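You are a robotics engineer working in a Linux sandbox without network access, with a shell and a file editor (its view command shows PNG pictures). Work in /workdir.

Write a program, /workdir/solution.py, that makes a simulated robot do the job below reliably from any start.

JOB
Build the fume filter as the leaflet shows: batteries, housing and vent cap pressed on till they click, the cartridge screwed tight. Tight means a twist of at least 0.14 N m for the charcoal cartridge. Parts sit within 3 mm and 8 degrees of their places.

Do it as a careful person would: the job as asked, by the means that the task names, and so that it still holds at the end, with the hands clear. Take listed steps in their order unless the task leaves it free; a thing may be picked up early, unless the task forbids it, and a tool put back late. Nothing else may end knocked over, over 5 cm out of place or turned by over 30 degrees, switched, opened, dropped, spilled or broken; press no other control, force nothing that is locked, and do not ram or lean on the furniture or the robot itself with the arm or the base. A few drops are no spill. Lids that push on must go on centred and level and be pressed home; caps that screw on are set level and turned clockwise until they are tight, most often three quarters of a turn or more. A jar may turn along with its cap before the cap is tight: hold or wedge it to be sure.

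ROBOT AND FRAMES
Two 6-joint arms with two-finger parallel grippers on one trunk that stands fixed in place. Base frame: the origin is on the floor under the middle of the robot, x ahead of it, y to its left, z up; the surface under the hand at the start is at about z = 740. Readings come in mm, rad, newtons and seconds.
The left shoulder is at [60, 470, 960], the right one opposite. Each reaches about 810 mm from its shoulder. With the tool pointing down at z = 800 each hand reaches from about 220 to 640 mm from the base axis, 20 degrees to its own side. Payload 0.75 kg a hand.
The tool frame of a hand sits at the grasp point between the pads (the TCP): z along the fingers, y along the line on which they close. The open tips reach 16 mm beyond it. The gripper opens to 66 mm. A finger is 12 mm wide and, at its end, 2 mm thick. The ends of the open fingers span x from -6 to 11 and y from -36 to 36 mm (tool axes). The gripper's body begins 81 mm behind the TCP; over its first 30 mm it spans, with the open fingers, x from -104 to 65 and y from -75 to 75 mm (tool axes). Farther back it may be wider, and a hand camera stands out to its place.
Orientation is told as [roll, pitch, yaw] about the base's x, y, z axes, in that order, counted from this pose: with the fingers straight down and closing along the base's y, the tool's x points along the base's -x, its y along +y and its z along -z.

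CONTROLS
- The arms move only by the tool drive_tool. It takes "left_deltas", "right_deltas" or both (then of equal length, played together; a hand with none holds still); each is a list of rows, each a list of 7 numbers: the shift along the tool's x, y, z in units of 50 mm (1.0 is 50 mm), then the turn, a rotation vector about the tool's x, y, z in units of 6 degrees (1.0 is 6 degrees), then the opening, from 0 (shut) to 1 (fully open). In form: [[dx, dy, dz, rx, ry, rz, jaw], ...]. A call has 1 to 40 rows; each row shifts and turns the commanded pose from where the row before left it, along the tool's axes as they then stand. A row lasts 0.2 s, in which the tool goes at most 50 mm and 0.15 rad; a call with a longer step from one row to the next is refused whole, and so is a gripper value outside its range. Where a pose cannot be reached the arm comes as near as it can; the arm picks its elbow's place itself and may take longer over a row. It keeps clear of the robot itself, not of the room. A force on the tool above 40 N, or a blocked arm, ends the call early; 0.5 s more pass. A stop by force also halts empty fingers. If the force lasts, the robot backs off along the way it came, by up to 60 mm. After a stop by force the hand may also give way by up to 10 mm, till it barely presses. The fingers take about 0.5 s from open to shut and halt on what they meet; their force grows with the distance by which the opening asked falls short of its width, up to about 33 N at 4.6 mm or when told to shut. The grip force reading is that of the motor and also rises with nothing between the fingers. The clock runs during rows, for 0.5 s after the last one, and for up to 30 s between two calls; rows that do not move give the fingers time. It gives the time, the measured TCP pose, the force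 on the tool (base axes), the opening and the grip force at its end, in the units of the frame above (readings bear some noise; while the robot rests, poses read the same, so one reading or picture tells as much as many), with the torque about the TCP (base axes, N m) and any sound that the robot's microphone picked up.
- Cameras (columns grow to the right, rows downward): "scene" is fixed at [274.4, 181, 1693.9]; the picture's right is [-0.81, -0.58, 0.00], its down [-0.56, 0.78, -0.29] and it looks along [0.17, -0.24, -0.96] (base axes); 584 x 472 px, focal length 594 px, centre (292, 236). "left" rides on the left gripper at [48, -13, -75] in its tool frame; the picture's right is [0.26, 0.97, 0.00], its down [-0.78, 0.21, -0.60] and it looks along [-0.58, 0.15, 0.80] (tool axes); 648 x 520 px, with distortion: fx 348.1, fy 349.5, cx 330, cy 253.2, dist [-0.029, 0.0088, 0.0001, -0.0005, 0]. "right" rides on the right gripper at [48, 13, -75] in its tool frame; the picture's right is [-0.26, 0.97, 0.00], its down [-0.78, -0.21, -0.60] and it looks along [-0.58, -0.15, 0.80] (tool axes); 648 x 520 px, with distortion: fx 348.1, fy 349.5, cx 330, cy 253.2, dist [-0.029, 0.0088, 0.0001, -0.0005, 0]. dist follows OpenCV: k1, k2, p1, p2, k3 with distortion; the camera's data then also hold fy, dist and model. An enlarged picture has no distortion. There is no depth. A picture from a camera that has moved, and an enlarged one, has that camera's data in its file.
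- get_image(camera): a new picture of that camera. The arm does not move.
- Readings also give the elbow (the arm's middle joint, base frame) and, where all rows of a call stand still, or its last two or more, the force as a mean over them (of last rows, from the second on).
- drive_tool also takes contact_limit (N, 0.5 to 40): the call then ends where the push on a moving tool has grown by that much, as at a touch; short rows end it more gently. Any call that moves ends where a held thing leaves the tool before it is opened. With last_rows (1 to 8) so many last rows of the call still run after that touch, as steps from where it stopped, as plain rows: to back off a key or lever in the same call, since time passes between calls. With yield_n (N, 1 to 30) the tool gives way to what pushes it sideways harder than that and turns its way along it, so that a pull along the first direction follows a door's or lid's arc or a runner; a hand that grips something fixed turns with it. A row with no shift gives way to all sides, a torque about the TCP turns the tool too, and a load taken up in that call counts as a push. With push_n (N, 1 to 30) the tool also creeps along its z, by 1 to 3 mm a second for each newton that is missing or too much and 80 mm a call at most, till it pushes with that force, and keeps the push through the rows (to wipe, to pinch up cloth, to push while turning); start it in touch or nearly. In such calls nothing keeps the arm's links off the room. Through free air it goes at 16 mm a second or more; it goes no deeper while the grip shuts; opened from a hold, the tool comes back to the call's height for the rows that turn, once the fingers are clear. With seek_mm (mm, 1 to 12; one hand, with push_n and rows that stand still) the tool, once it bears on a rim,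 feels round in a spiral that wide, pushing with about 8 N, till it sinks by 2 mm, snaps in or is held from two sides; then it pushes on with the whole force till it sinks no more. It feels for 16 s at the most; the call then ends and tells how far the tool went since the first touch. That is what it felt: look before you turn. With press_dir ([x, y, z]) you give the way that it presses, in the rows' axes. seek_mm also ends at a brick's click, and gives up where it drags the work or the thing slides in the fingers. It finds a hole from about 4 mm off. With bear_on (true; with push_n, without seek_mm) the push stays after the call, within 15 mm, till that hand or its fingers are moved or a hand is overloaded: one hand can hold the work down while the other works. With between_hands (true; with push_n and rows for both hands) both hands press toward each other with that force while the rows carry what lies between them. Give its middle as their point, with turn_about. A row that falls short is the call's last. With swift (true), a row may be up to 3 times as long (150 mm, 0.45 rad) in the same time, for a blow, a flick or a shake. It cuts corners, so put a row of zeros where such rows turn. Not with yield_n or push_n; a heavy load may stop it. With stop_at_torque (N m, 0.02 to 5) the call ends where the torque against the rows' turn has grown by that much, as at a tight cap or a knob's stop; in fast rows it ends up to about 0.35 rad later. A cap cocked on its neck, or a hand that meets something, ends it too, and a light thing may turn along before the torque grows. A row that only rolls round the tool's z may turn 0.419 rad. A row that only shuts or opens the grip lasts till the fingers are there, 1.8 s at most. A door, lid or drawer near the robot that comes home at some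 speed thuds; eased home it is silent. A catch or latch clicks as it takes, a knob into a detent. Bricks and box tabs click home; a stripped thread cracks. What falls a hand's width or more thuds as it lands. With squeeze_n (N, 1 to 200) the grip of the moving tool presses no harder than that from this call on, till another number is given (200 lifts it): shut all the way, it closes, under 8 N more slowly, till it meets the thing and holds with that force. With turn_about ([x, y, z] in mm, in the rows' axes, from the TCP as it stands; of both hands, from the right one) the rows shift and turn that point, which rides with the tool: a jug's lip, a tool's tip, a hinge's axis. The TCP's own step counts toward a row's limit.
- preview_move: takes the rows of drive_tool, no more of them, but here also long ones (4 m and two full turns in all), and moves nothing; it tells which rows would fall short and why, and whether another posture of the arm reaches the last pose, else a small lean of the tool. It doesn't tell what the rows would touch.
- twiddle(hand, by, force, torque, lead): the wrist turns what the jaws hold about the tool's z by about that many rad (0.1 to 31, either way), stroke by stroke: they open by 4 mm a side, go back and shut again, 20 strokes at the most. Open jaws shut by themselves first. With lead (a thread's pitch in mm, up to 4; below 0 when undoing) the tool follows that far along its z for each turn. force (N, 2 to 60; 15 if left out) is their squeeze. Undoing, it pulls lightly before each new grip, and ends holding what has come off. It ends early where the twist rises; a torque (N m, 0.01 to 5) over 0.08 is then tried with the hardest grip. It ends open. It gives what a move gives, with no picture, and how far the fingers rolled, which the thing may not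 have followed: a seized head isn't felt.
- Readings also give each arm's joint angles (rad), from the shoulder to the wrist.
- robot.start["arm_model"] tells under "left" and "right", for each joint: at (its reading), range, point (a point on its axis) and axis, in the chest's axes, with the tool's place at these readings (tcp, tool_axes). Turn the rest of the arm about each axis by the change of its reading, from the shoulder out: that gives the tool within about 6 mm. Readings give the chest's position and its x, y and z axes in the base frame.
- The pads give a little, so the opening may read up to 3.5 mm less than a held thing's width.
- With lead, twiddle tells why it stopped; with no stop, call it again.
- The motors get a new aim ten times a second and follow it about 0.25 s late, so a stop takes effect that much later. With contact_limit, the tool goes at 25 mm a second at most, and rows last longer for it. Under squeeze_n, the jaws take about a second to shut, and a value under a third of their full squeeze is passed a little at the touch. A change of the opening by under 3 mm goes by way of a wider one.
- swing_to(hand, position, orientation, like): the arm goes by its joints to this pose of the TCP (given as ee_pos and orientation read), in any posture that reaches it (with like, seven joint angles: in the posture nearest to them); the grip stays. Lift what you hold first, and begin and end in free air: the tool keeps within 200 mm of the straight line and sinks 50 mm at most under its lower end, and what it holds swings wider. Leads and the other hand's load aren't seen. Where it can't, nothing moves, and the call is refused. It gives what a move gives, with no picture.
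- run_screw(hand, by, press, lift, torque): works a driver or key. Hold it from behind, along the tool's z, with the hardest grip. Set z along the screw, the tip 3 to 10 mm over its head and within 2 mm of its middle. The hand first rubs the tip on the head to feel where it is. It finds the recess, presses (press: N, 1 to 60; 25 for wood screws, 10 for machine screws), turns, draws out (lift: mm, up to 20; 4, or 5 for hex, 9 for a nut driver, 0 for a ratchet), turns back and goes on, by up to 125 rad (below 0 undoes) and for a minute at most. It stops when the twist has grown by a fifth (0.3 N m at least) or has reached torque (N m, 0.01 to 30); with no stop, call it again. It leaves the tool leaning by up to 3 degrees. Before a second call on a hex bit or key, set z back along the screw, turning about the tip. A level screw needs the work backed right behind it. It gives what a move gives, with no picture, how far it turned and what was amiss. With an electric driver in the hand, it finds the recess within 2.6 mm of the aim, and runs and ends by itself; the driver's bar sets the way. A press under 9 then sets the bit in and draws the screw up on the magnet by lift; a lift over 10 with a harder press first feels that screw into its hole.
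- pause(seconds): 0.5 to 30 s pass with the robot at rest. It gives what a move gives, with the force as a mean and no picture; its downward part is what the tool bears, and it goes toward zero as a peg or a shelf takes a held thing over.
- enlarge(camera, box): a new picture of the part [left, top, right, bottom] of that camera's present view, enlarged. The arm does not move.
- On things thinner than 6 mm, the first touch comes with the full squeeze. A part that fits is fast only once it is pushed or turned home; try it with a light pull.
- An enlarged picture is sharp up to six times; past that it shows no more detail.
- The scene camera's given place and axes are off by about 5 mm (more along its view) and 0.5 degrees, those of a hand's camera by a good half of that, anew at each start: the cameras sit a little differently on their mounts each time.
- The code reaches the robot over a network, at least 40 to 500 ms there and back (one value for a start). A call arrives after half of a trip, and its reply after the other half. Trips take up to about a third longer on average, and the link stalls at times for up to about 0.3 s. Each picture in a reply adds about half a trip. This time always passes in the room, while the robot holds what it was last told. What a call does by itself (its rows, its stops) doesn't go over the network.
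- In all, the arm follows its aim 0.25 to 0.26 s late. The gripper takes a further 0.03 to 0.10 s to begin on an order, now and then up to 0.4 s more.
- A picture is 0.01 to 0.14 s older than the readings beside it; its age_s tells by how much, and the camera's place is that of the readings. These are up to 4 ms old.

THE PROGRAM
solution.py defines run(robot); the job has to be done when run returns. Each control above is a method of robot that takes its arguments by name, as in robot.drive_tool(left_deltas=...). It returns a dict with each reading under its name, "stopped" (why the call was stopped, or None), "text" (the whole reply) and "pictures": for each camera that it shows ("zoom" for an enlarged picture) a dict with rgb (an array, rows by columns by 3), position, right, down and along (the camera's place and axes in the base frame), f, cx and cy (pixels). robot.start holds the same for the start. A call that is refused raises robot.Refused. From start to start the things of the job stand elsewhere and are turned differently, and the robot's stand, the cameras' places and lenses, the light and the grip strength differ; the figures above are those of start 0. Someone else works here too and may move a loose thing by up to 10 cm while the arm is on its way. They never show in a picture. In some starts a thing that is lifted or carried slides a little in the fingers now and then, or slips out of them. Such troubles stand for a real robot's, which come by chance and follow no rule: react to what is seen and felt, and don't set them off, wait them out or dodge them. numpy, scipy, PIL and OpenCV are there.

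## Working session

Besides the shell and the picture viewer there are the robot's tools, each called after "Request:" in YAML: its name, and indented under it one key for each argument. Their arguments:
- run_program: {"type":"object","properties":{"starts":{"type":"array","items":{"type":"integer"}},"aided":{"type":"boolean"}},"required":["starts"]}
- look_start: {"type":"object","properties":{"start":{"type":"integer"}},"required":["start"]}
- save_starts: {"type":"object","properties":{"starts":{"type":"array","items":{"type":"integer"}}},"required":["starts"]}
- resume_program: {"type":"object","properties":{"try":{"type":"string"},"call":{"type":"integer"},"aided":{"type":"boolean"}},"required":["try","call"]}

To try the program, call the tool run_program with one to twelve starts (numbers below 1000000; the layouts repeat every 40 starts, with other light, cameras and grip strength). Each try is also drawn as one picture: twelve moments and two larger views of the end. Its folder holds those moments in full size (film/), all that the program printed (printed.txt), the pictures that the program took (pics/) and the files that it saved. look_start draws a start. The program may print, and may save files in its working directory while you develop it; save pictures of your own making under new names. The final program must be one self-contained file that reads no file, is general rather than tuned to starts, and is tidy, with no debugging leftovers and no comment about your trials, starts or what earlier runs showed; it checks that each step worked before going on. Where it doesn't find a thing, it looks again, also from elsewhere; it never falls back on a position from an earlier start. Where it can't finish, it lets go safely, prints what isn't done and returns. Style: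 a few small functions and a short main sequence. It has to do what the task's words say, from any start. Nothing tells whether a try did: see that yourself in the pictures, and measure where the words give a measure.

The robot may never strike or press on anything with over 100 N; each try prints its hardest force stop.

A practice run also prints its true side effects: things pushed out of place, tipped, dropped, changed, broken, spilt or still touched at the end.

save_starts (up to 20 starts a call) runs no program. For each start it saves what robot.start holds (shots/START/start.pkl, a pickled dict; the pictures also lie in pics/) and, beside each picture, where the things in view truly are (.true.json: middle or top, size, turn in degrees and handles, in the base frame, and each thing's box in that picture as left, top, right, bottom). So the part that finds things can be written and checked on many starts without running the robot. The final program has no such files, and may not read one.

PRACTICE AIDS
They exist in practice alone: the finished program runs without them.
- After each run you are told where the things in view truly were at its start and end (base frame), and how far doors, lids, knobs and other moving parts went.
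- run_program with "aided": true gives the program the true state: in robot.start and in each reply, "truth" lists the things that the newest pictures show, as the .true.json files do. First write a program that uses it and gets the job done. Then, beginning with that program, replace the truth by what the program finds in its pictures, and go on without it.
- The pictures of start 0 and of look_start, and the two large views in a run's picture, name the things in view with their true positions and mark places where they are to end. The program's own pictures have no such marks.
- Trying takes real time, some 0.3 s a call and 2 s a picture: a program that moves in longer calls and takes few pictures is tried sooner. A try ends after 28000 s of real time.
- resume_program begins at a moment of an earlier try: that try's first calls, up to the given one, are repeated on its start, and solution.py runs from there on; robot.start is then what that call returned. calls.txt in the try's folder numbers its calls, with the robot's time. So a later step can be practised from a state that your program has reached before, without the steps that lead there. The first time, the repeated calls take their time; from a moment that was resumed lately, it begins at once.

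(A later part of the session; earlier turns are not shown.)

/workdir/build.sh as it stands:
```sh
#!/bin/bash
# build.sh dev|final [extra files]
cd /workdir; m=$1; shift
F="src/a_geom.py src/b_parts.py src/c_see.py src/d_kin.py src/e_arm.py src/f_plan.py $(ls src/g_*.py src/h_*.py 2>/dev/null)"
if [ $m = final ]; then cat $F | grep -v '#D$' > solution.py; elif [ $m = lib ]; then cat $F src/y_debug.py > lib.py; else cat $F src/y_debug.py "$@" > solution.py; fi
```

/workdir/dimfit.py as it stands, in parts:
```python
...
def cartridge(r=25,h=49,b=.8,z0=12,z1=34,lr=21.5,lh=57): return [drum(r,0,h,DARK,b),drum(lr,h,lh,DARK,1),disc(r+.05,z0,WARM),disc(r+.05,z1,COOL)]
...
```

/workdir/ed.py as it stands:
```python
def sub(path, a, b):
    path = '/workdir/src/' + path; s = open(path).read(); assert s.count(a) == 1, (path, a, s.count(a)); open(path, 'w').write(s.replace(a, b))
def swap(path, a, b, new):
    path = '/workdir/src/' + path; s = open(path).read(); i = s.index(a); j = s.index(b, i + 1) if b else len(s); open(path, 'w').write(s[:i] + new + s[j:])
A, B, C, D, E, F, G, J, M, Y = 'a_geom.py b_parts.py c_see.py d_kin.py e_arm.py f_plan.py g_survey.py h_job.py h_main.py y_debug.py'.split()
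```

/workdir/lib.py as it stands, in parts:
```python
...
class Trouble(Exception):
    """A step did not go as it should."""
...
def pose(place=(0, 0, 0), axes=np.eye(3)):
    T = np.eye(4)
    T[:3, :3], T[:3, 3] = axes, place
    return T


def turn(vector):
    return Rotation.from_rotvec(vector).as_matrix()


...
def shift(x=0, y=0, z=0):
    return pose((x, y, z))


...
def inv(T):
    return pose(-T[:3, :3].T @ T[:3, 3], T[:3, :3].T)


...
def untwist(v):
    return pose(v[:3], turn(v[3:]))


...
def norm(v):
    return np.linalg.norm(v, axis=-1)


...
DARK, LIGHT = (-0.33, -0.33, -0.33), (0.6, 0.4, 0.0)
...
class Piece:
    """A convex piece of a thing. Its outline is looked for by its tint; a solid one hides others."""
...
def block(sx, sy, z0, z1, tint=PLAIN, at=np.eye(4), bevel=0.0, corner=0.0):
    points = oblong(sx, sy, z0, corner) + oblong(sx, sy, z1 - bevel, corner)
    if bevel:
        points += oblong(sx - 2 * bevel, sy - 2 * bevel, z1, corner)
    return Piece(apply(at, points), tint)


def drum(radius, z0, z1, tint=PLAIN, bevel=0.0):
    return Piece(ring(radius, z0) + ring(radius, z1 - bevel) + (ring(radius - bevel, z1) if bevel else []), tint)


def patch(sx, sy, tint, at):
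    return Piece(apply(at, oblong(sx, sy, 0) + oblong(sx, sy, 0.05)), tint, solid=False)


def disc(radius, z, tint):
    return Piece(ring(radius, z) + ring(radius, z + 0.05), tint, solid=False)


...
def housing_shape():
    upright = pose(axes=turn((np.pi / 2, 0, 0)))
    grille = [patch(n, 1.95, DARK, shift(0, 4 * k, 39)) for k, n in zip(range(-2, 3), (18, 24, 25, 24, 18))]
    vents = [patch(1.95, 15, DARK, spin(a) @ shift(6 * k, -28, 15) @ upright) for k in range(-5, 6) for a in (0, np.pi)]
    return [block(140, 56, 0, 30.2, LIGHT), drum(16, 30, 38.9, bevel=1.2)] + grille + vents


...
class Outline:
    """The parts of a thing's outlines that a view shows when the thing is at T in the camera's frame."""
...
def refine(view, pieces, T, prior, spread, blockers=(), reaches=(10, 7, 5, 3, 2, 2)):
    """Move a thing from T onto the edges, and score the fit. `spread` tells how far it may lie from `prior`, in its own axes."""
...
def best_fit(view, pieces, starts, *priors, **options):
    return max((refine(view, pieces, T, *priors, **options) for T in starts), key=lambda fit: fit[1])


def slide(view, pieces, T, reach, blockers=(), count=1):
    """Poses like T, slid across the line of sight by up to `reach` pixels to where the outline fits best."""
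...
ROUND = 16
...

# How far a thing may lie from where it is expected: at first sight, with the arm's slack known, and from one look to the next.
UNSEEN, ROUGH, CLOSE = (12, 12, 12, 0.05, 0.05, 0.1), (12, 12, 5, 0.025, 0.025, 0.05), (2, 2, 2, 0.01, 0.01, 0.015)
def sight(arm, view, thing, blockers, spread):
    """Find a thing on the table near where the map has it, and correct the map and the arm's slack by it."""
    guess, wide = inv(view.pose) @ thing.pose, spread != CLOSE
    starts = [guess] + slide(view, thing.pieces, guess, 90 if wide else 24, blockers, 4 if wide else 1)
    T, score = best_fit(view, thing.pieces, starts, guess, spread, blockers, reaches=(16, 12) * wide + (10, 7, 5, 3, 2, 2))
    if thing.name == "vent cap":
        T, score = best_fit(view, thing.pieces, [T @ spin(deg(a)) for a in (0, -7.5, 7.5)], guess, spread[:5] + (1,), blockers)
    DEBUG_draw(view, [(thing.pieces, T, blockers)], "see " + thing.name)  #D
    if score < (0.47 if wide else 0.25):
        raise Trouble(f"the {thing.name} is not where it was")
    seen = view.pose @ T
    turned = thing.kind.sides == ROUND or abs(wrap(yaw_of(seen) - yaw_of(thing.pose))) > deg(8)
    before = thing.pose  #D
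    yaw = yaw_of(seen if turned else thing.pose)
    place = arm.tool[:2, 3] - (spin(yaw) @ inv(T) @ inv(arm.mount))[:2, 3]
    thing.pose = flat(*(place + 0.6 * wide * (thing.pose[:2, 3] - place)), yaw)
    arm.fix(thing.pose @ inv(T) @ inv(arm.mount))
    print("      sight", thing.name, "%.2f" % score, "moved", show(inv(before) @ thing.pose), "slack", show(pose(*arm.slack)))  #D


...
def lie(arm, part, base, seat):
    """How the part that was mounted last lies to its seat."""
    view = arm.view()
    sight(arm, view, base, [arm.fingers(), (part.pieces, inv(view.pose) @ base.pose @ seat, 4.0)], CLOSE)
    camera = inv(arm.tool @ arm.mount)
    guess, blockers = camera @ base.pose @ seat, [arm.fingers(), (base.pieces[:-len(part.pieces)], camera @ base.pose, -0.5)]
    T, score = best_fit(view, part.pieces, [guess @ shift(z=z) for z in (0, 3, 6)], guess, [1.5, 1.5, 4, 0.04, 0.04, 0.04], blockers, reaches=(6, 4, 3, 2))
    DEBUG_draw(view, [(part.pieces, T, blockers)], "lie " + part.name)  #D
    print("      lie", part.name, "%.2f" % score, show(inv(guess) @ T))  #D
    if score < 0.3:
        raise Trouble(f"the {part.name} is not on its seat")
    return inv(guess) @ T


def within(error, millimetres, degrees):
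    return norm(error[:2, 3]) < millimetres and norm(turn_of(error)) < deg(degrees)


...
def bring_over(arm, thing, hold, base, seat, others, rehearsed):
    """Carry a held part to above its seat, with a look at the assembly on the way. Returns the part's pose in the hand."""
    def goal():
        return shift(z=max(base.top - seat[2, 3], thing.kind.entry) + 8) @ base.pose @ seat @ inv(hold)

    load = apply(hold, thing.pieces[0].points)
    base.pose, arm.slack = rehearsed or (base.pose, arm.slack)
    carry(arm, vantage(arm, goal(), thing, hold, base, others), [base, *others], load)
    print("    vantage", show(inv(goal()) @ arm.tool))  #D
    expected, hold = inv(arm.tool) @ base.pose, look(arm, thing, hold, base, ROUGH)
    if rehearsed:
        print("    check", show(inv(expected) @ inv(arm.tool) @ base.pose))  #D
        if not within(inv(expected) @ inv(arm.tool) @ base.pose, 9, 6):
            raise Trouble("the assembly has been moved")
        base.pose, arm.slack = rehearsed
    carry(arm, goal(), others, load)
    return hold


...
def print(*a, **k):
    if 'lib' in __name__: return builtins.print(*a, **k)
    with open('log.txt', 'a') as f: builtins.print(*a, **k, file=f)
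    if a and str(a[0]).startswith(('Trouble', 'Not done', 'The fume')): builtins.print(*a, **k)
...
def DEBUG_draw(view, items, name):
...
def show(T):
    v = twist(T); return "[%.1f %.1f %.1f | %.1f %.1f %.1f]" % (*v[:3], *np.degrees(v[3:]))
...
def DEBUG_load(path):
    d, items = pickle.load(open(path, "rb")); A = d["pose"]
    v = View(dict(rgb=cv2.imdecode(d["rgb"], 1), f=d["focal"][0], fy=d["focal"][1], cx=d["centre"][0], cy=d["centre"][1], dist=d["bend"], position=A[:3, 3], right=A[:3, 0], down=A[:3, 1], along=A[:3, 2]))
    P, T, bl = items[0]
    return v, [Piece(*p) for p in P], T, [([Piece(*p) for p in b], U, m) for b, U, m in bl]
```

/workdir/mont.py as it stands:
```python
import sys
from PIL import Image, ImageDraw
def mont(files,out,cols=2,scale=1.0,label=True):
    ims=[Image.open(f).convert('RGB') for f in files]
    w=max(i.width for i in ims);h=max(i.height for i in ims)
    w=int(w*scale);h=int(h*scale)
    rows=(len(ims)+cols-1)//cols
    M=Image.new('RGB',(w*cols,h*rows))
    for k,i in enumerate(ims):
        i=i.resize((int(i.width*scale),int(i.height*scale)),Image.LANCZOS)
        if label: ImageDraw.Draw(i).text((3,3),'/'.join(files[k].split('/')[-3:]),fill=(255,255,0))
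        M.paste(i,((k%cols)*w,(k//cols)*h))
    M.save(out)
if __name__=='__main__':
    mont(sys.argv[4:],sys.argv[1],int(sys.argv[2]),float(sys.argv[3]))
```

View /workdir/m.png

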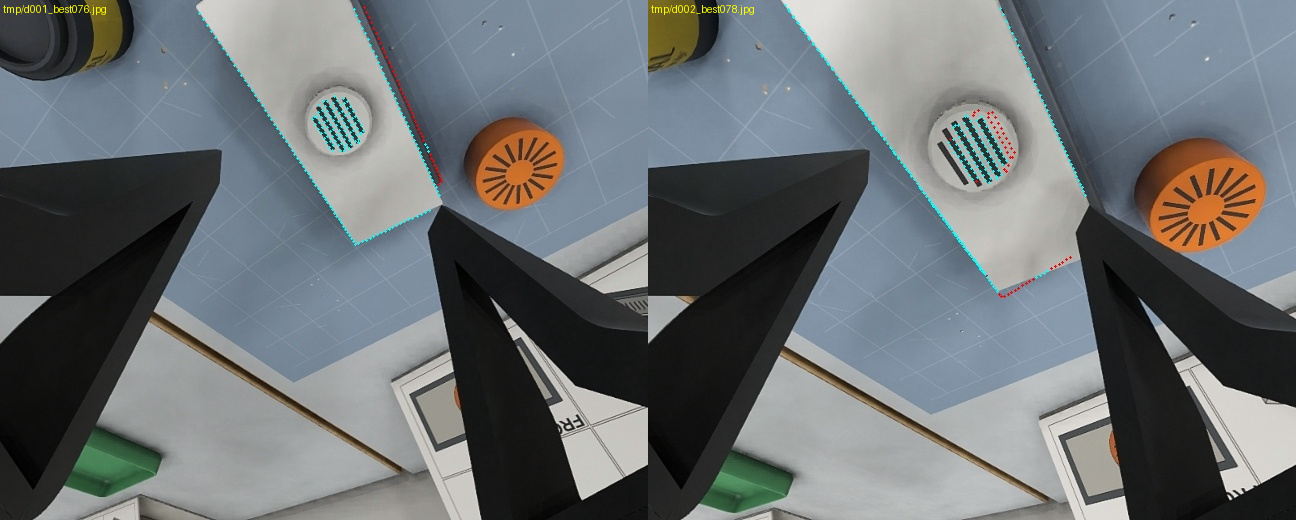

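```bash
cd /workdir; cat > hop3.py <<'E'
import sys
from lib import *
def variants(P):
    i = [k for k, p in enumerate(P) if abs(np.ptp(p.points[:,2]) - 30.2) < .01][0]
    z = P[i].points[:,2].max(); H = P[i]
    top = Piece(np.vstack([H.points[H.points[:,2] > z-1] + (0,0,d) for d in (0,0.05)]), LIGHT, False)
    neck = disc(14.9, z + 8.75, LIGHT)
    plain = P[:i] + [Piece(H.points)] + P[i+1:]
    return dict(a=P, b=P+[top], c=plain+[top], d=P+[top, neck], e=plain+[top, neck])
if __name__ == '__main__':
  rng = np.random.default_rng(0)
  for k in sys.argv[2:]:
    view, P0, T, bl = DEBUG_load('runs/%s/e%s.pkl' % (sys.argv[1], k))
    for name, P in variants(P0).items():
        res = []
        for i in range(40):
            S = T @ untwist(rng.normal(size=6) * (4, 4, 4, .05, .03, .02))
            S = (slide(view, P, S, 24, bl) + [S])[0]
            res.append(refine(view, P, S, T, (30,30,30,.2,.2,.2), bl, (7,5,3,2,2)))
        res.sort(key=lambda r: -r[1])
        same = [norm((inv(res[0][0]) @ r[0])[:3,3]) < 1.5 for r in res]
        sec = [r for r, s in zip(res, same) if not s][:1]
        print(k, name, '%.2f' % res[0][1], show(inv(T) @ res[0][0]), 'hits', sum(same), *['next %.2f' % r[1] + show(inv(T) @ r[0]) for r in sec])
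E
(OMP_NUM_THREADS=1 python hop3.py 036_start15 076 078 151 > tmp/h1.txt &  OMP_NUM_THREADS=1 python hop3.py 036_start15 152 239 086 > tmp/h2.txt; wait); cat tmp/h1.txt tmp/h2.txt
```

```text
076 a 0.83 [4.7 -4.5 8.5 | -4.6 0.1 0.0] hits 9 next 0.74[0.0 0.0 0.1 | 0.1 0.1 0.0]
076 b 0.88 [4.7 -4.5 8.5 | -4.6 0.1 0.0] hits 15 next 0.68[-0.8 0.7 0.6 | 1.3 4.6 0.9]
076 c 0.83 [4.7 -4.5 8.5 | -4.6 0.1 0.0] hits 6 next 0.74[0.0 0.0 0.0 | 0.1 0.1 0.0]
076 d 0.88 [4.7 -4.5 8.4 | -4.6 0.1 0.0] hits 24 next 0.71[3.2 -3.5 6.6 | -3.5 -2.9 -0.7]
076 e 0.90 [3.9 -3.7 7.1 | -3.8 0.7 0.2] hits 7 next 0.83[4.6 -4.4 8.3 | -4.5 0.2 0.0]
078 a 0.73 [4.0 -3.3 5.0 | -2.6 0.0 -0.0] hits 23 next 0.71[-2.2 2.9 -4.0 | 2.5 0.3 0.1]
078 b 0.85 [2.6 5.8 2.8 | 11.9 0.2 0.1] hits 2 next 0.79[4.1 -3.3 5.0 | -2.6 0.0 0.0]
078 c 0.73 [4.1 -3.4 5.0 | -2.7 0.0 0.0] hits 23 next 0.72[1.9 2.9 -4.0 | 2.5 0.2 0.1]
078 d 0.77 [4.1 -3.3 5.0 | -2.7 0.0 0.0] hits 22 next 0.64[-0.9 3.0 -4.0 | 2.7 1.3 0.5]
078 e 0.76 [2.9 5.8 2.9 | 11.9 0.1 0.0] hits 1 next 0.73[-0.6 5.8 2.9 | 11.9 -0.4 -0.1]
151 a 0.79 [4.7 -2.7 7.5 | -5.8 -2.4 -1.0] hits 14 next 0.73[3.3 4.8 4.8 | 6.7 -2.2 -0.6]
151 b 0.80 [4.7 -2.7 7.5 | -5.9 -2.4 -1.0] hits 19 next 0.72[2.3 5.2 4.3 | 7.0 -1.2 -0.2]
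151 c 0.75 [4.7 -2.7 7.4 | -5.9 -2.4 -1.0] hits 9 next 0.72[3.3 4.8 4.8 | 6.7 -2.2 -0.6]
151 d 0.78 [4.7 -2.7 7.5 | -5.9 -2.4 -1.0] hits 13 next 0.66[3.6 5.1 4.5 | 7.0 -0.1 0.2]
151 e 0.73 [4.7 -2.7 7.4 | -5.9 -2.4 -1.0] hits 14 next 0.65[4.3 4.8 4.8 | 6.7 -2.1 -0.6]
152 a 0.79 [4.0 -1.9 5.2 | -5.6 -2.3 -0.4] hits 19 next 0.72[2.4 5.6 2.6 | 7.0 -2.0 0.0]
152 b 0.80 [3.9 -1.9 5.1 | -5.6 -2.3 -0.3] hits 19 next 0.73[2.0 6.1 2.0 | 7.5 -0.4 0.6]
152 c 0.75 [3.9 -1.8 5.0 | -5.5 -2.3 -0.4] hits 13 next 0.72[2.1 5.6 2.4 | 7.0 -1.8 0.1]
152 d 0.79 [3.9 -1.9 5.1 | -5.6 -2.3 -0.3] hits 27 next 0.66[2.3 6.2 1.9 | 7.6 -0.7 0.5]
152 e 0.74 [3.9 -1.8 5.0 | -5.5 -2.3 -0.4] hits 20 next 0.65[3.5 5.9 2.3 | 7.3 -1.0 0.4]
239 a 0.79 [5.4 -7.0 10.2 | -5.4 -2.5 -1.2] hits 4 next 0.74[4.3 0.3 7.7 | 7.0 -2.6 -0.9]
239 b 0.80 [5.5 -7.1 10.2 | -5.5 -2.5 -1.2] hits 11 next 0.73[3.8 0.5 7.4 | 7.2 -2.1 -0.8]
239 c 0.75 [5.4 -7.0 10.1 | -5.4 -2.5 -1.2] hits 6 next 0.74[4.0 0.4 7.6 | 7.1 -2.3 -0.8]
239 d 0.78 [5.4 -7.0 10.1 | -5.4 -2.5 -1.2] hits 11 next 0.67[5.4 0.3 7.6 | 7.0 -2.7 -1.0]
239 e 0.74 [5.3 -7.0 10.0 | -5.4 -2.5 -1.2] hits 2 next 0.65[3.7 0.4 7.6 | 7.1 -2.2 -0.8]
086 a 0.72 [0.1 -0.0 0.1 | -0.1 -0.0 0.0] hits 26 next 0.62[-1.1 0.5 0.8 | 0.2 -2.4 1.2]
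086 b 0.77 [-0.1 -0.1 -0.2 | -0.0 0.0 -0.0] hits 28 next 0.71[2.0 -4.0 2.8 | -10.2 -0.2 0.0]
086 c 0.73 [-0.3 -0.2 -0.3 | -0.2 0.0 0.1] hits 29 next 0.66[1.6 1.0 1.4 | 0.6 0.5 -0.3]
086 d 0.79 [-0.2 -0.1 -0.2 | -0.0 -0.0 -0.0] hits 31 next 0.63[3.8 -3.9 2.8 | -10.0 -0.2 0.1]
086 e 0.73 [-0.5 -0.3 -0.6 | -0.2 0.0 0.0] hits 29 next 0.66[1.4 0.9 1.3 | 0.5 0.4 -0.3]
```

```bash
cd /workdir; grep -h "check" runs/036_start{6,9,12,16,18}/log.txt | sed 's/  */ /g'; cat > hop4.py <<'E'
import sys, glob, os, time, pickle
from lib import *
from hop3 import variants
def old(view, P, guess, spread, bl):
    starts = [guess] + slide(view, P, guess, 90, bl, 4)
    return best_fit(view, P, starts, guess, spread, bl, reaches=(16, 12, 10, 7, 5, 3, 2, 2))
def two(view, P, guess, spread, bl):
    starts = [guess] + slide(view, P, guess, 90, bl, 4)
    return max((best_fit(view, P, starts, guess, spread, bl, reaches=r) for r in ((16, 12, 10, 7, 5, 3, 2, 2), (7, 5, 3, 2, 2))), key=lambda f: f[1])
def again(view, P, guess, spread, bl, first):
    T, s = first
    starts = slide(view, P, pose(T[:3,3], guess[:3,:3]), 24, bl, 2) + [T @ shift(*d) for d in ((4,0,0),(-4,0,0),(0,4,0),(0,-4,0))]
    return max(first, best_fit(view, P, starts, guess, spread, bl, reaches=(5, 3, 2, 2)), key=lambda f: f[1])
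rng = np.random.default_rng(1); tally = {}
files = [f for r in sys.argv[2:] for f in sorted(glob.glob('runs/%s/d*_see_*.jpg' % r))][::int(sys.argv[1])]
for f in files:
    k = os.path.basename(f)[1:4]
    view, P, T, bl = DEBUG_load(os.path.dirname(f) + '/e%s.pkl' % k)
    if any(abs(np.ptp(p.points[:,2]) - 30.2) < .01 for p in P): P = variants(P)['d']
    if 'vent' in f: continue
    rnd = any(w in f for w in ('cartridge', 'dust'))
    res = []
    for i in range(3):
        guess = T @ untwist(rng.normal(size=6) * (7, 7, 5, .025, .025, .04))
        for name, fn in (('old', old), ('two', two)):
            t = time.time(); r = fn(view, P, guess, UNSEEN, bl); res.append((name, r, time.time() - t))
            t2 = time.time(); res.append((name + '+', again(view, P, guess, UNSEEN, bl, r), time.time() - t))
    top = max((r for _, r, _ in res), key=lambda r: r[1])
    bad = []
    for name, r, t in res:
        ok = norm((inv(top[0]) @ r[0])[:3, 3]) < 3 or r[1] > top[1] - 0.015
        tally.setdefault(name, []).append((ok, t))
        if not ok: bad.append('%s %.2f' % (name, r[1]))
    if bad: print(f[5:], len(P), '%.2f' % top[1], bad, flush=True)
for name, v in tally.items(): print(name, len(v), np.mean(v, 0).round(3).tolist())
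E
(OMP_NUM_THREADS=1 timeout 570 python hop4.py 5 036_start15 036_start9 > tmp/h1.txt &  OMP_NUM_THREADS=1 timeout 570 python hop4.py 5 036_start12 036_start16 036_start18 > tmp/h2.txt; wait); cat tmp/h1.txt tmp/h2.txt | cut -c1-200
```

```text
 check [-0.8 0.6 -1.8 | 0.4 0.1 -0.6]
 check [1.5 -0.6 1.0 | 0.2 -0.3 0.3]
 check [-0.3 -0.0 0.1 | 0.0 0.2 0.1]
 check [-0.8 1.6 -0.5 | -0.1 0.4 -0.4]
 check [1.2 -0.4 2.3 | 0.6 -0.4 -0.0]
 check [-0.2 -1.0 -1.1 | -0.3 -0.1 0.4]
 check [1.8 -1.5 3.3 | -1.5 -0.5 0.2]
 check [-0.4 0.1 0.8 | -0.3 0.8 0.2]
 check [0.3 0.3 0.1 | 0.2 -0.3 0.4]
036_start15/d071_see_cartridge.jpg 4 0.76 ['old 0.56', 'old+ 0.56', 'two 0.56', 'two+ 0.56']
036_start15/d115_see_cartridge.jpg 4 0.77 ['old 0.67', 'old+ 0.67', 'two 0.67', 'two+ 0.67']
036_start15/d120_see_cartridge.jpg 4 0.80 ['old 0.54', 'old+ 0.54', 'two 0.54', 'two+ 0.54', 'old 0.52', 'old+ 0.52', 'two 0.52', 'two+ 0.52']
036_start15/d131_see_cartridge.jpg 4 0.78 ['old 0.61', 'old+ 0.62', 'two 0.61', 'two+ 0.62']
036_start15/d155_see_cartridge.jpg 4 0.80 ['old 0.49', 'old+ 0.49', 'two 0.50', 'two+ 0.50', 'old 0.49', 'two 0.49']
036_start15/d194_see_cartridge.jpg 4 0.51 ['old 0.43', 'old+ 0.44', 'two 0.44']
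036_start15/d205_see_cartridge.jpg 4 0.70 ['old 0.60', 'old+ 0.60', 'two 0.60', 'two+ 0.60']
036_start15/d242_see_cartridge.jpg 4 0.68 ['two 0.59', 'two+ 0.60', 'old 0.59', 'old+ 0.59', 'two 0.59', 'two+ 0.59', 'old 0.57', 'old+ 0.57', 'two 0.57', 'two+ 0.57']
036_start15/d261_see_cartridge.jpg 4 0.79 ['old 0.55', 'old+ 0.55', 'two 0.55', 'two+ 0.55', 'old 0.43', 'old+ 0.49', 'two 0.43', 'two+ 0.49']
036_start9/d046_see_chassis.jpg 17 0.64 ['old 0.35', 'two 0.35']
036_start9/d099_see_chassis.jpg 54 0.74 ['old 0.45', 'two 0.45']
old 111 [0.865, 0.463]
old+ 111 [0.892, 0.672]
two 111 [0.856, 0.64]
two+ 111 [0.892, 0.848]
036_start12/d049_see_chassis.jpg 17 0.62 ['old 0.32', 'two 0.38', 'old 0.32', 'old+ 0.32', 'two 0.32', 'two+ 0.32']
036_start16/d030_see_chassis.jpg 15 0.65 ['old 0.38', 'old+ 0.45', 'two 0.38', 'two+ 0.39']
036_start18/d096_see_chassis.jpg 54 1.00 ['old 0.76', 'old+ 0.76', 'two 0.76', 'two+ 0.76']
036_start18/d106_see_chassis.jpg 54 1.00 ['old 0.78', 'old+ 0.78', 'two 0.78', 'two+ 0.78']
old 156 [0.968, 0.446]
old+ 156 [0.974, 0.665]
two 156 [0.968, 0.639]
two+ 156 [0.974, 0.856]
```

```bash
cd /workdir; cat > hop5.py <<'E'
import sys, os
from lib import *
rng = np.random.default_rng(1)
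os.chdir('tmp')
for k in ('120', '155'):
    view, P, T, bl = DEBUG_load('../runs/036_start15/e%s.pkl' % k); res = []
    for i in range(8):
        guess = T @ untwist(rng.normal(size=6) * (7, 7, 5, .025, .025, .04))
        res.append(best_fit(view, P, [guess] + slide(view, P, guess, 90, bl, 4), guess, UNSEEN, bl, reaches=(16, 12, 10, 7, 5, 3, 2, 2)))
    res.sort(key=lambda r: -r[1])
    for r in res: print('%.2f' % r[1], show(inv(T) @ r[0]))
    DEBUG_draw(view, [(P, res[0][0], bl)], 'q'); DEBUG_draw(view, [(P, res[-1][0], bl)], 'q')
E
rm -f tmp/d0*.jpg; python hop5.py; python mont.py m.png 2 0.9 tmp/d00*q.jpg
```

```text
0.82 [-0.2 1.0 3.5 | 1.1 0.1 2.9]
0.81 [-0.2 1.0 3.5 | 1.1 0.1 2.5]
0.80 [-0.2 1.0 3.5 | 1.1 0.2 -0.7]
0.55 [0.3 0.5 -0.6 | 2.5 -0.3 3.5]
0.54 [0.3 0.4 -0.7 | 2.5 -0.1 -2.6]
0.54 [0.4 0.5 -0.7 | 2.6 -0.2 -2.4]
0.53 [0.4 0.5 -0.7 | 2.5 -0.2 -2.8]
0.51 [0.3 0.4 -0.7 | 1.9 0.4 -0.3]
  #1  #20.80 [0.2 -0.0 -2.6 | 4.6 0.7 -3.3]
0.79 [0.2 -0.0 -2.6 | 4.6 0.6 -1.8]
0.79 [0.2 -0.0 -2.6 | 4.6 0.6 -2.7]
0.79 [0.2 -0.0 -2.6 | 4.6 0.6 -1.6]
0.79 [0.2 -0.0 -2.6 | 4.6 0.7 -4.6]
0.79 [0.2 -0.0 -2.6 | 4.6 0.6 -1.6]
0.78 [0.2 -0.0 -2.6 | 4.6 0.5 -0.2]
0.47 [0.3 -4.8 -3.5 | -1.4 0.5 -1.5]
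  #3  #4
```

View /workdir/m.png

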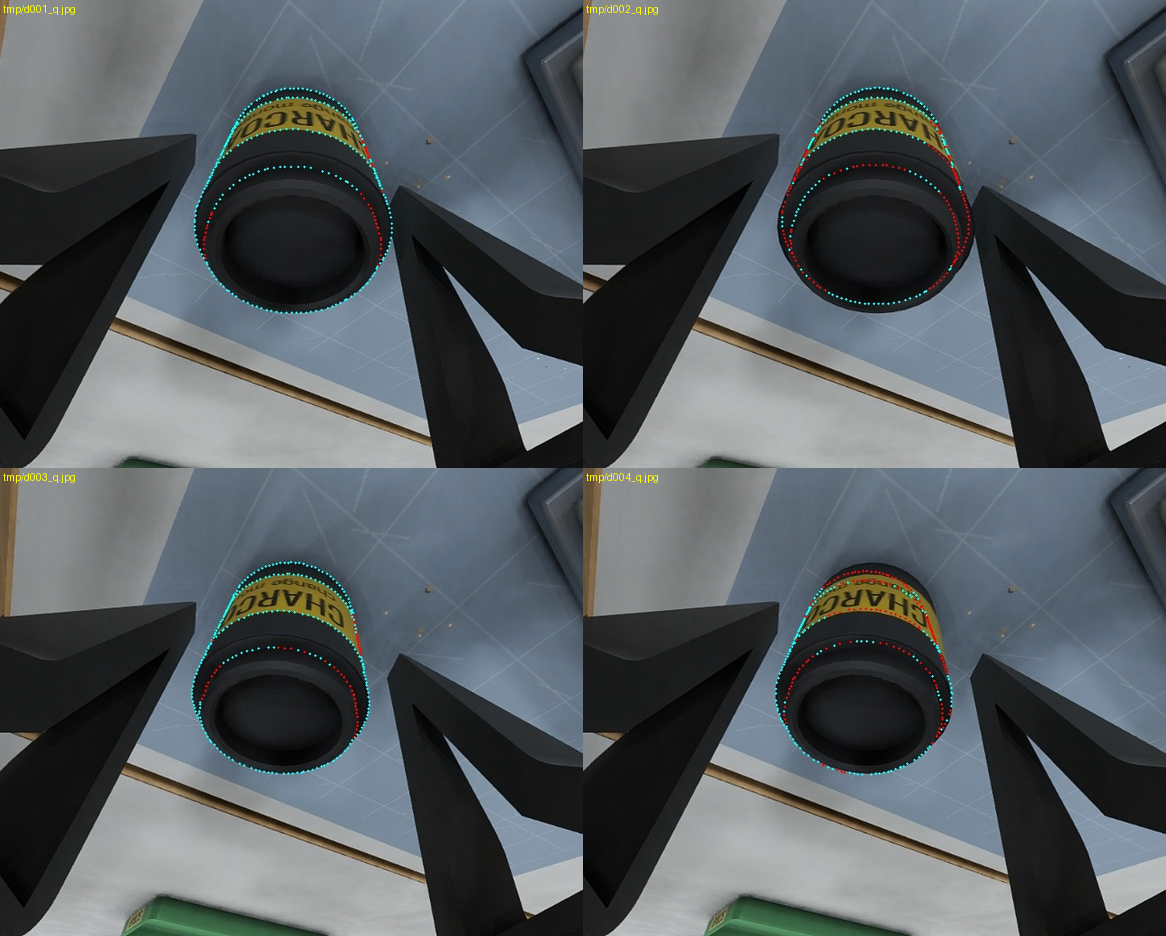

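```bash
cd /workdir; cat > hop6.py <<'E'
import sys, glob, os, time, pickle
from lib import *
from hop3 import variants
def old(view, P, guess, spread, bl):
    starts = [guess] + slide(view, P, guess, 90, bl, 4)
    return best_fit(view, P, starts, guess, spread, bl, reaches=(16, 12, 10, 7, 5, 3, 2, 2))
def few(view, P, guess, spread, bl):
    starts = [guess] + slide(view, P, guess, 90, bl, 3)
    return best_fit(view, P, starts, guess, spread, bl, reaches=(14, 10, 7, 5, 3, 2, 2))
def hops(view, P, guess, spread, bl, best, moves, reaches=(7, 5, 3, 2, 2)):
    for v in moves:
        if best[1] > 0.9: break
        best = max(best, best_fit(view, P, slide(view, P, best[0] @ untwist(v), 24, bl) or [guess], guess, spread, bl, reaches=reaches), key=lambda f: f[1])
    return best
AX = [np.eye(6)[k] * s * (0, 0, 6, .06, .06, .06)[k] for k in (2, 3, 4, 5) for s in (1, -1)]
RN = np.random.default_rng(0).normal(size=(8, 6)) * (3, 3, 5, .04, .04, .04)
rng = np.random.default_rng(1); tally = {}
files = [f for r in sys.argv[2:] for f in sorted(glob.glob('runs/%s/d*_see_*.jpg' % r))][::int(sys.argv[1])]
for f in files:
    k = os.path.basename(f)[1:4]
    view, P, T, bl = DEBUG_load(os.path.dirname(f) + '/e%s.pkl' % k)
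    if any(abs(np.ptp(p.points[:,2]) - 30.2) < .01 for p in P): P = variants(P)['d']
    if 'vent' in f: continue
    res = []
    for i in range(3):
        guess = T @ untwist(rng.normal(size=6) * (7, 7, 5, .025, .025, .04))
        t = time.time(); r = few(view, P, guess, UNSEEN, bl); t0 = time.time() - t; res.append(('few', r, t0))
        for name, mv in (('ax', AX), ('rn', RN)):
            t = time.time(); res.append((name, hops(view, P, guess, UNSEEN, bl, r, mv), time.time() - t + t0))
    top = max((r for _, r, _ in res), key=lambda r: r[1])
    bad = []
    for name, r, t in res:
        ok = norm((inv(top[0]) @ r[0])[:3, 3]) < 3 or r[1] > top[1] - 0.015
        tally.setdefault(name, []).append((ok, t))
        if not ok: bad.append('%s %.2f' % (name, r[1]))
    if bad: print(f[5:], len(P), '%.2f' % top[1], bad, flush=True)
for name, v in tally.items(): print(name, len(v), np.mean(v, 0).round(3).tolist())
E
(OMP_NUM_THREADS=1 timeout 570 python hop6.py 5 036_start15 036_start9 > tmp/h1.txt &  OMP_NUM_THREADS=1 timeout 570 python hop6.py 5 036_start12 036_start16 036_start18 > tmp/h2.txt; wait); cat tmp/h1.txt tmp/h2.txt | cut -c1-200
```

```text
036_start15/d051_see_chassis.jpg 17 0.71 ['few 0.35']
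036_start15/d071_see_cartridge.jpg 4 0.77 ['few 0.56']
036_start15/d083_see_cartridge.jpg 4 0.80 ['few 0.53', 'few 0.56', 'few 0.54']
036_start15/d115_see_cartridge.jpg 4 0.77 ['few 0.65', 'ax 0.65', 'rn 0.65']
036_start15/d120_see_cartridge.jpg 4 0.82 ['few 0.54', 'few 0.52']
036_start15/d131_see_cartridge.jpg 4 0.78 ['few 0.61', 'ax 0.62', 'rn 0.62', 'few 0.63']
036_start15/d155_see_cartridge.jpg 4 0.80 ['few 0.50', 'few 0.50']
036_start15/d194_see_cartridge.jpg 4 0.78 ['few 0.51', 'few 0.41', 'ax 0.51', 'rn 0.51']
036_start15/d205_see_cartridge.jpg 4 0.81 ['few 0.60']
036_start15/d242_see_cartridge.jpg 4 0.77 ['few 0.58', 'rn 0.59', 'few 0.58', 'few 0.57']
036_start15/d261_see_cartridge.jpg 4 0.80 ['few 0.55', 'few 0.36', 'ax 0.38', 'rn 0.40']
036_start9/d046_see_chassis.jpg 17 0.64 ['few 0.34']
036_start9/d099_see_chassis.jpg 54 0.74 ['few 0.43']
few 111 [0.802, 0.351]
ax 111 [0.964, 0.732]
rn 111 [0.955, 0.729]
036_start12/d049_see_chassis.jpg 17 0.62 ['few 0.38', 'few 0.31', 'ax 0.31', 'rn 0.31']
036_start12/d055_see_housing.jpg 31 0.85 ['few 0.62']
036_start12/d100_see_chassis.jpg 54 1.00 ['few 0.98', 'ax 0.98', 'rn 0.98']
036_start12/d110_see_chassis.jpg 54 0.91 ['few 0.64']
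036_start16/d030_see_chassis.jpg 15 0.66 ['few 0.38']
036_start18/d096_see_chassis.jpg 54 1.00 ['few 0.73', 'ax 0.74', 'rn 0.74']
036_start18/d106_see_chassis.jpg 54 1.00 ['few 0.78', 'ax 0.78', 'rn 0.78']
few 156 [0.949, 0.343]
ax 156 [0.974, 0.656]
rn 156 [0.974, 0.659]
```

```bash
cd /workdir; cp -r src src_036; python - <<'E'
from ed import *
sub(B, "    return [block(140, 56, 0, 30.2, LIGHT), drum(16, 30, 38.9, bevel=1.2)] + grille + vents",
       "    tops = [patch(140, 56, LIGHT, shift(z=30.2)), disc(14.9, 38.95, LIGHT)]\n    return [block(140, 56, 0, 30.2, LIGHT), drum(16, 30, 38.9, bevel=1.2)] + tops + grille + vents")
open('src/c_see.py', 'a').write('''

HOPS = [shift(z=z) for z in (6, -6)] + [pose(axes=turn(sign * np.array(step))) for sign in (1, -1)
                                        for step in ((0.06, 0, 0), (0, 0.06, 0), (0, 0, 0.08), (0, 0, 0.25))]


def search(view, pieces, guess, spread, blockers, reach, enough):
    """The best fit within `reach` pixels of a guess. It hops about till the score is enough or gets no better."""
    starts = [guess] + slide(view, pieces, guess, reach, blockers, 1 + reach // 30)
    best, idle = best_fit(view, pieces, starts, guess, spread, blockers, reaches=(16, 12) * (reach > 30) + (10, 7, 5, 3, 2, 2)), 0
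    for hop in HOPS * 3:
        if best[1] > enough or idle == len(HOPS):
            break
        fit = best_fit(view, pieces, slide(view, pieces, best[0] @ hop, 24, blockers) or [guess], guess, spread, blockers, reaches=(7, 5, 3, 2, 2))
        best, idle = (fit, 0) if fit[1] > best[1] + 0.02 else (best, idle + 1)
    return best
''')
swap(J, "# How far a thing may lie", '    if thing.name == "vent cap":', '''# How far a thing may lie from where it is expected: at first sight, with the arm's slack known, from one look to the next,
# and when it may have turned along with the cartridge.
UNSEEN, ROUGH = (12, 12, 12, 0.05, 0.05, 0.1), (12, 12, 5, 0.025, 0.025, 0.05)
CLOSE, SPUN = (2, 2, 2, 0.01, 0.01, 0.015), (3, 3, 2, 0.01, 0.01, 0.2)


def sight(arm, view, thing, blockers, spread):
    """Find a thing on the table near where the map has it, and correct the map and the arm's slack by it."""
    guess, wide = inv(view.pose) @ thing.pose, spread in (UNSEEN, ROUGH)
    T, score = search(view, thing.pieces, guess, spread, blockers, *((90, 0.9) if wide else (24, 0.62)))
''')
sub(J, "turned = thing.kind.sides == ROUND or abs(", "turned = thing.kind.sides == ROUND or spread == SPUN or abs(")
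sub(J, "@ base.pose @ seat, 4.0)], CLOSE)", "@ base.pose @ seat, 4.0)], SPUN)")
sub(J, '''        if not within(inv(expected) @ inv(arm.tool) @ base.pose, 9, 6):
            raise Trouble("the assembly has been moved")
        base.pose, arm.slack = rehearsed
''', '''    if rehearsed and within(inv(expected) @ inv(arm.tool) @ base.pose, 4, 2.2):
        base.pose, arm.slack = rehearsed
''')
sub(J, '''    if rehearsed:
        print("    check", show(inv(expected) @ inv(arm.tool) @ base.pose))  #D
''', '''    print("    check" if rehearsed else "    seen", show(inv(expected) @ inv(arm.tool) @ base.pose))  #D
''')
E
./build.sh lib; python - <<'E'
from lib import *
from hop3 import variants
for k in ('110', '114', '118', '094', '102'):
    view, P, T, bl = DEBUG_load('runs/036_start12/e%s.pkl' % k); P = variants(P)['d']
    for sp in (CLOSE, SPUN):
        r = search(view, P, T, sp, bl, 24, 0.62); print(k, '%.2f' % r[1], show(inv(T) @ r[0]), len(Outline(view, P, r[0], bl).points))
E
python mont.py m.png 3 0.6 runs/036_start12/d{110,114,118}*
```

```text
110 0.22 [-0.3 -0.7 0.4 | -0.1 -0.2 -0.3] 117
110 0.81 [2.0 1.5 -0.7 | -0.2 -0.0 -4.9] 115
114 0.27 [0.0 -0.6 -0.2 | 0.0 0.0 -0.1] 103
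114 1.00 [0.0 1.9 0.3 | 0.3 0.1 -6.1] 94
118 0.14 [-0.1 0.7 -0.3 | -0.0 -0.0 -0.1] 182
118 0.72 [-0.0 -2.8 0.5 | 0.1 -0.1 -7.6] 125
094 0.68 [1.2 -0.2 2.5 | 0.3 0.2 -2.4] 458
094 0.72 [1.2 -0.2 2.5 | 0.3 0.2 -2.5] 459
102 0.66 [1.6 0.1 0.8 | 1.2 0.4 -4.1] 643
102 0.75 [1.6 0.1 0.8 | 1.2 0.4 -4.2] 643
```

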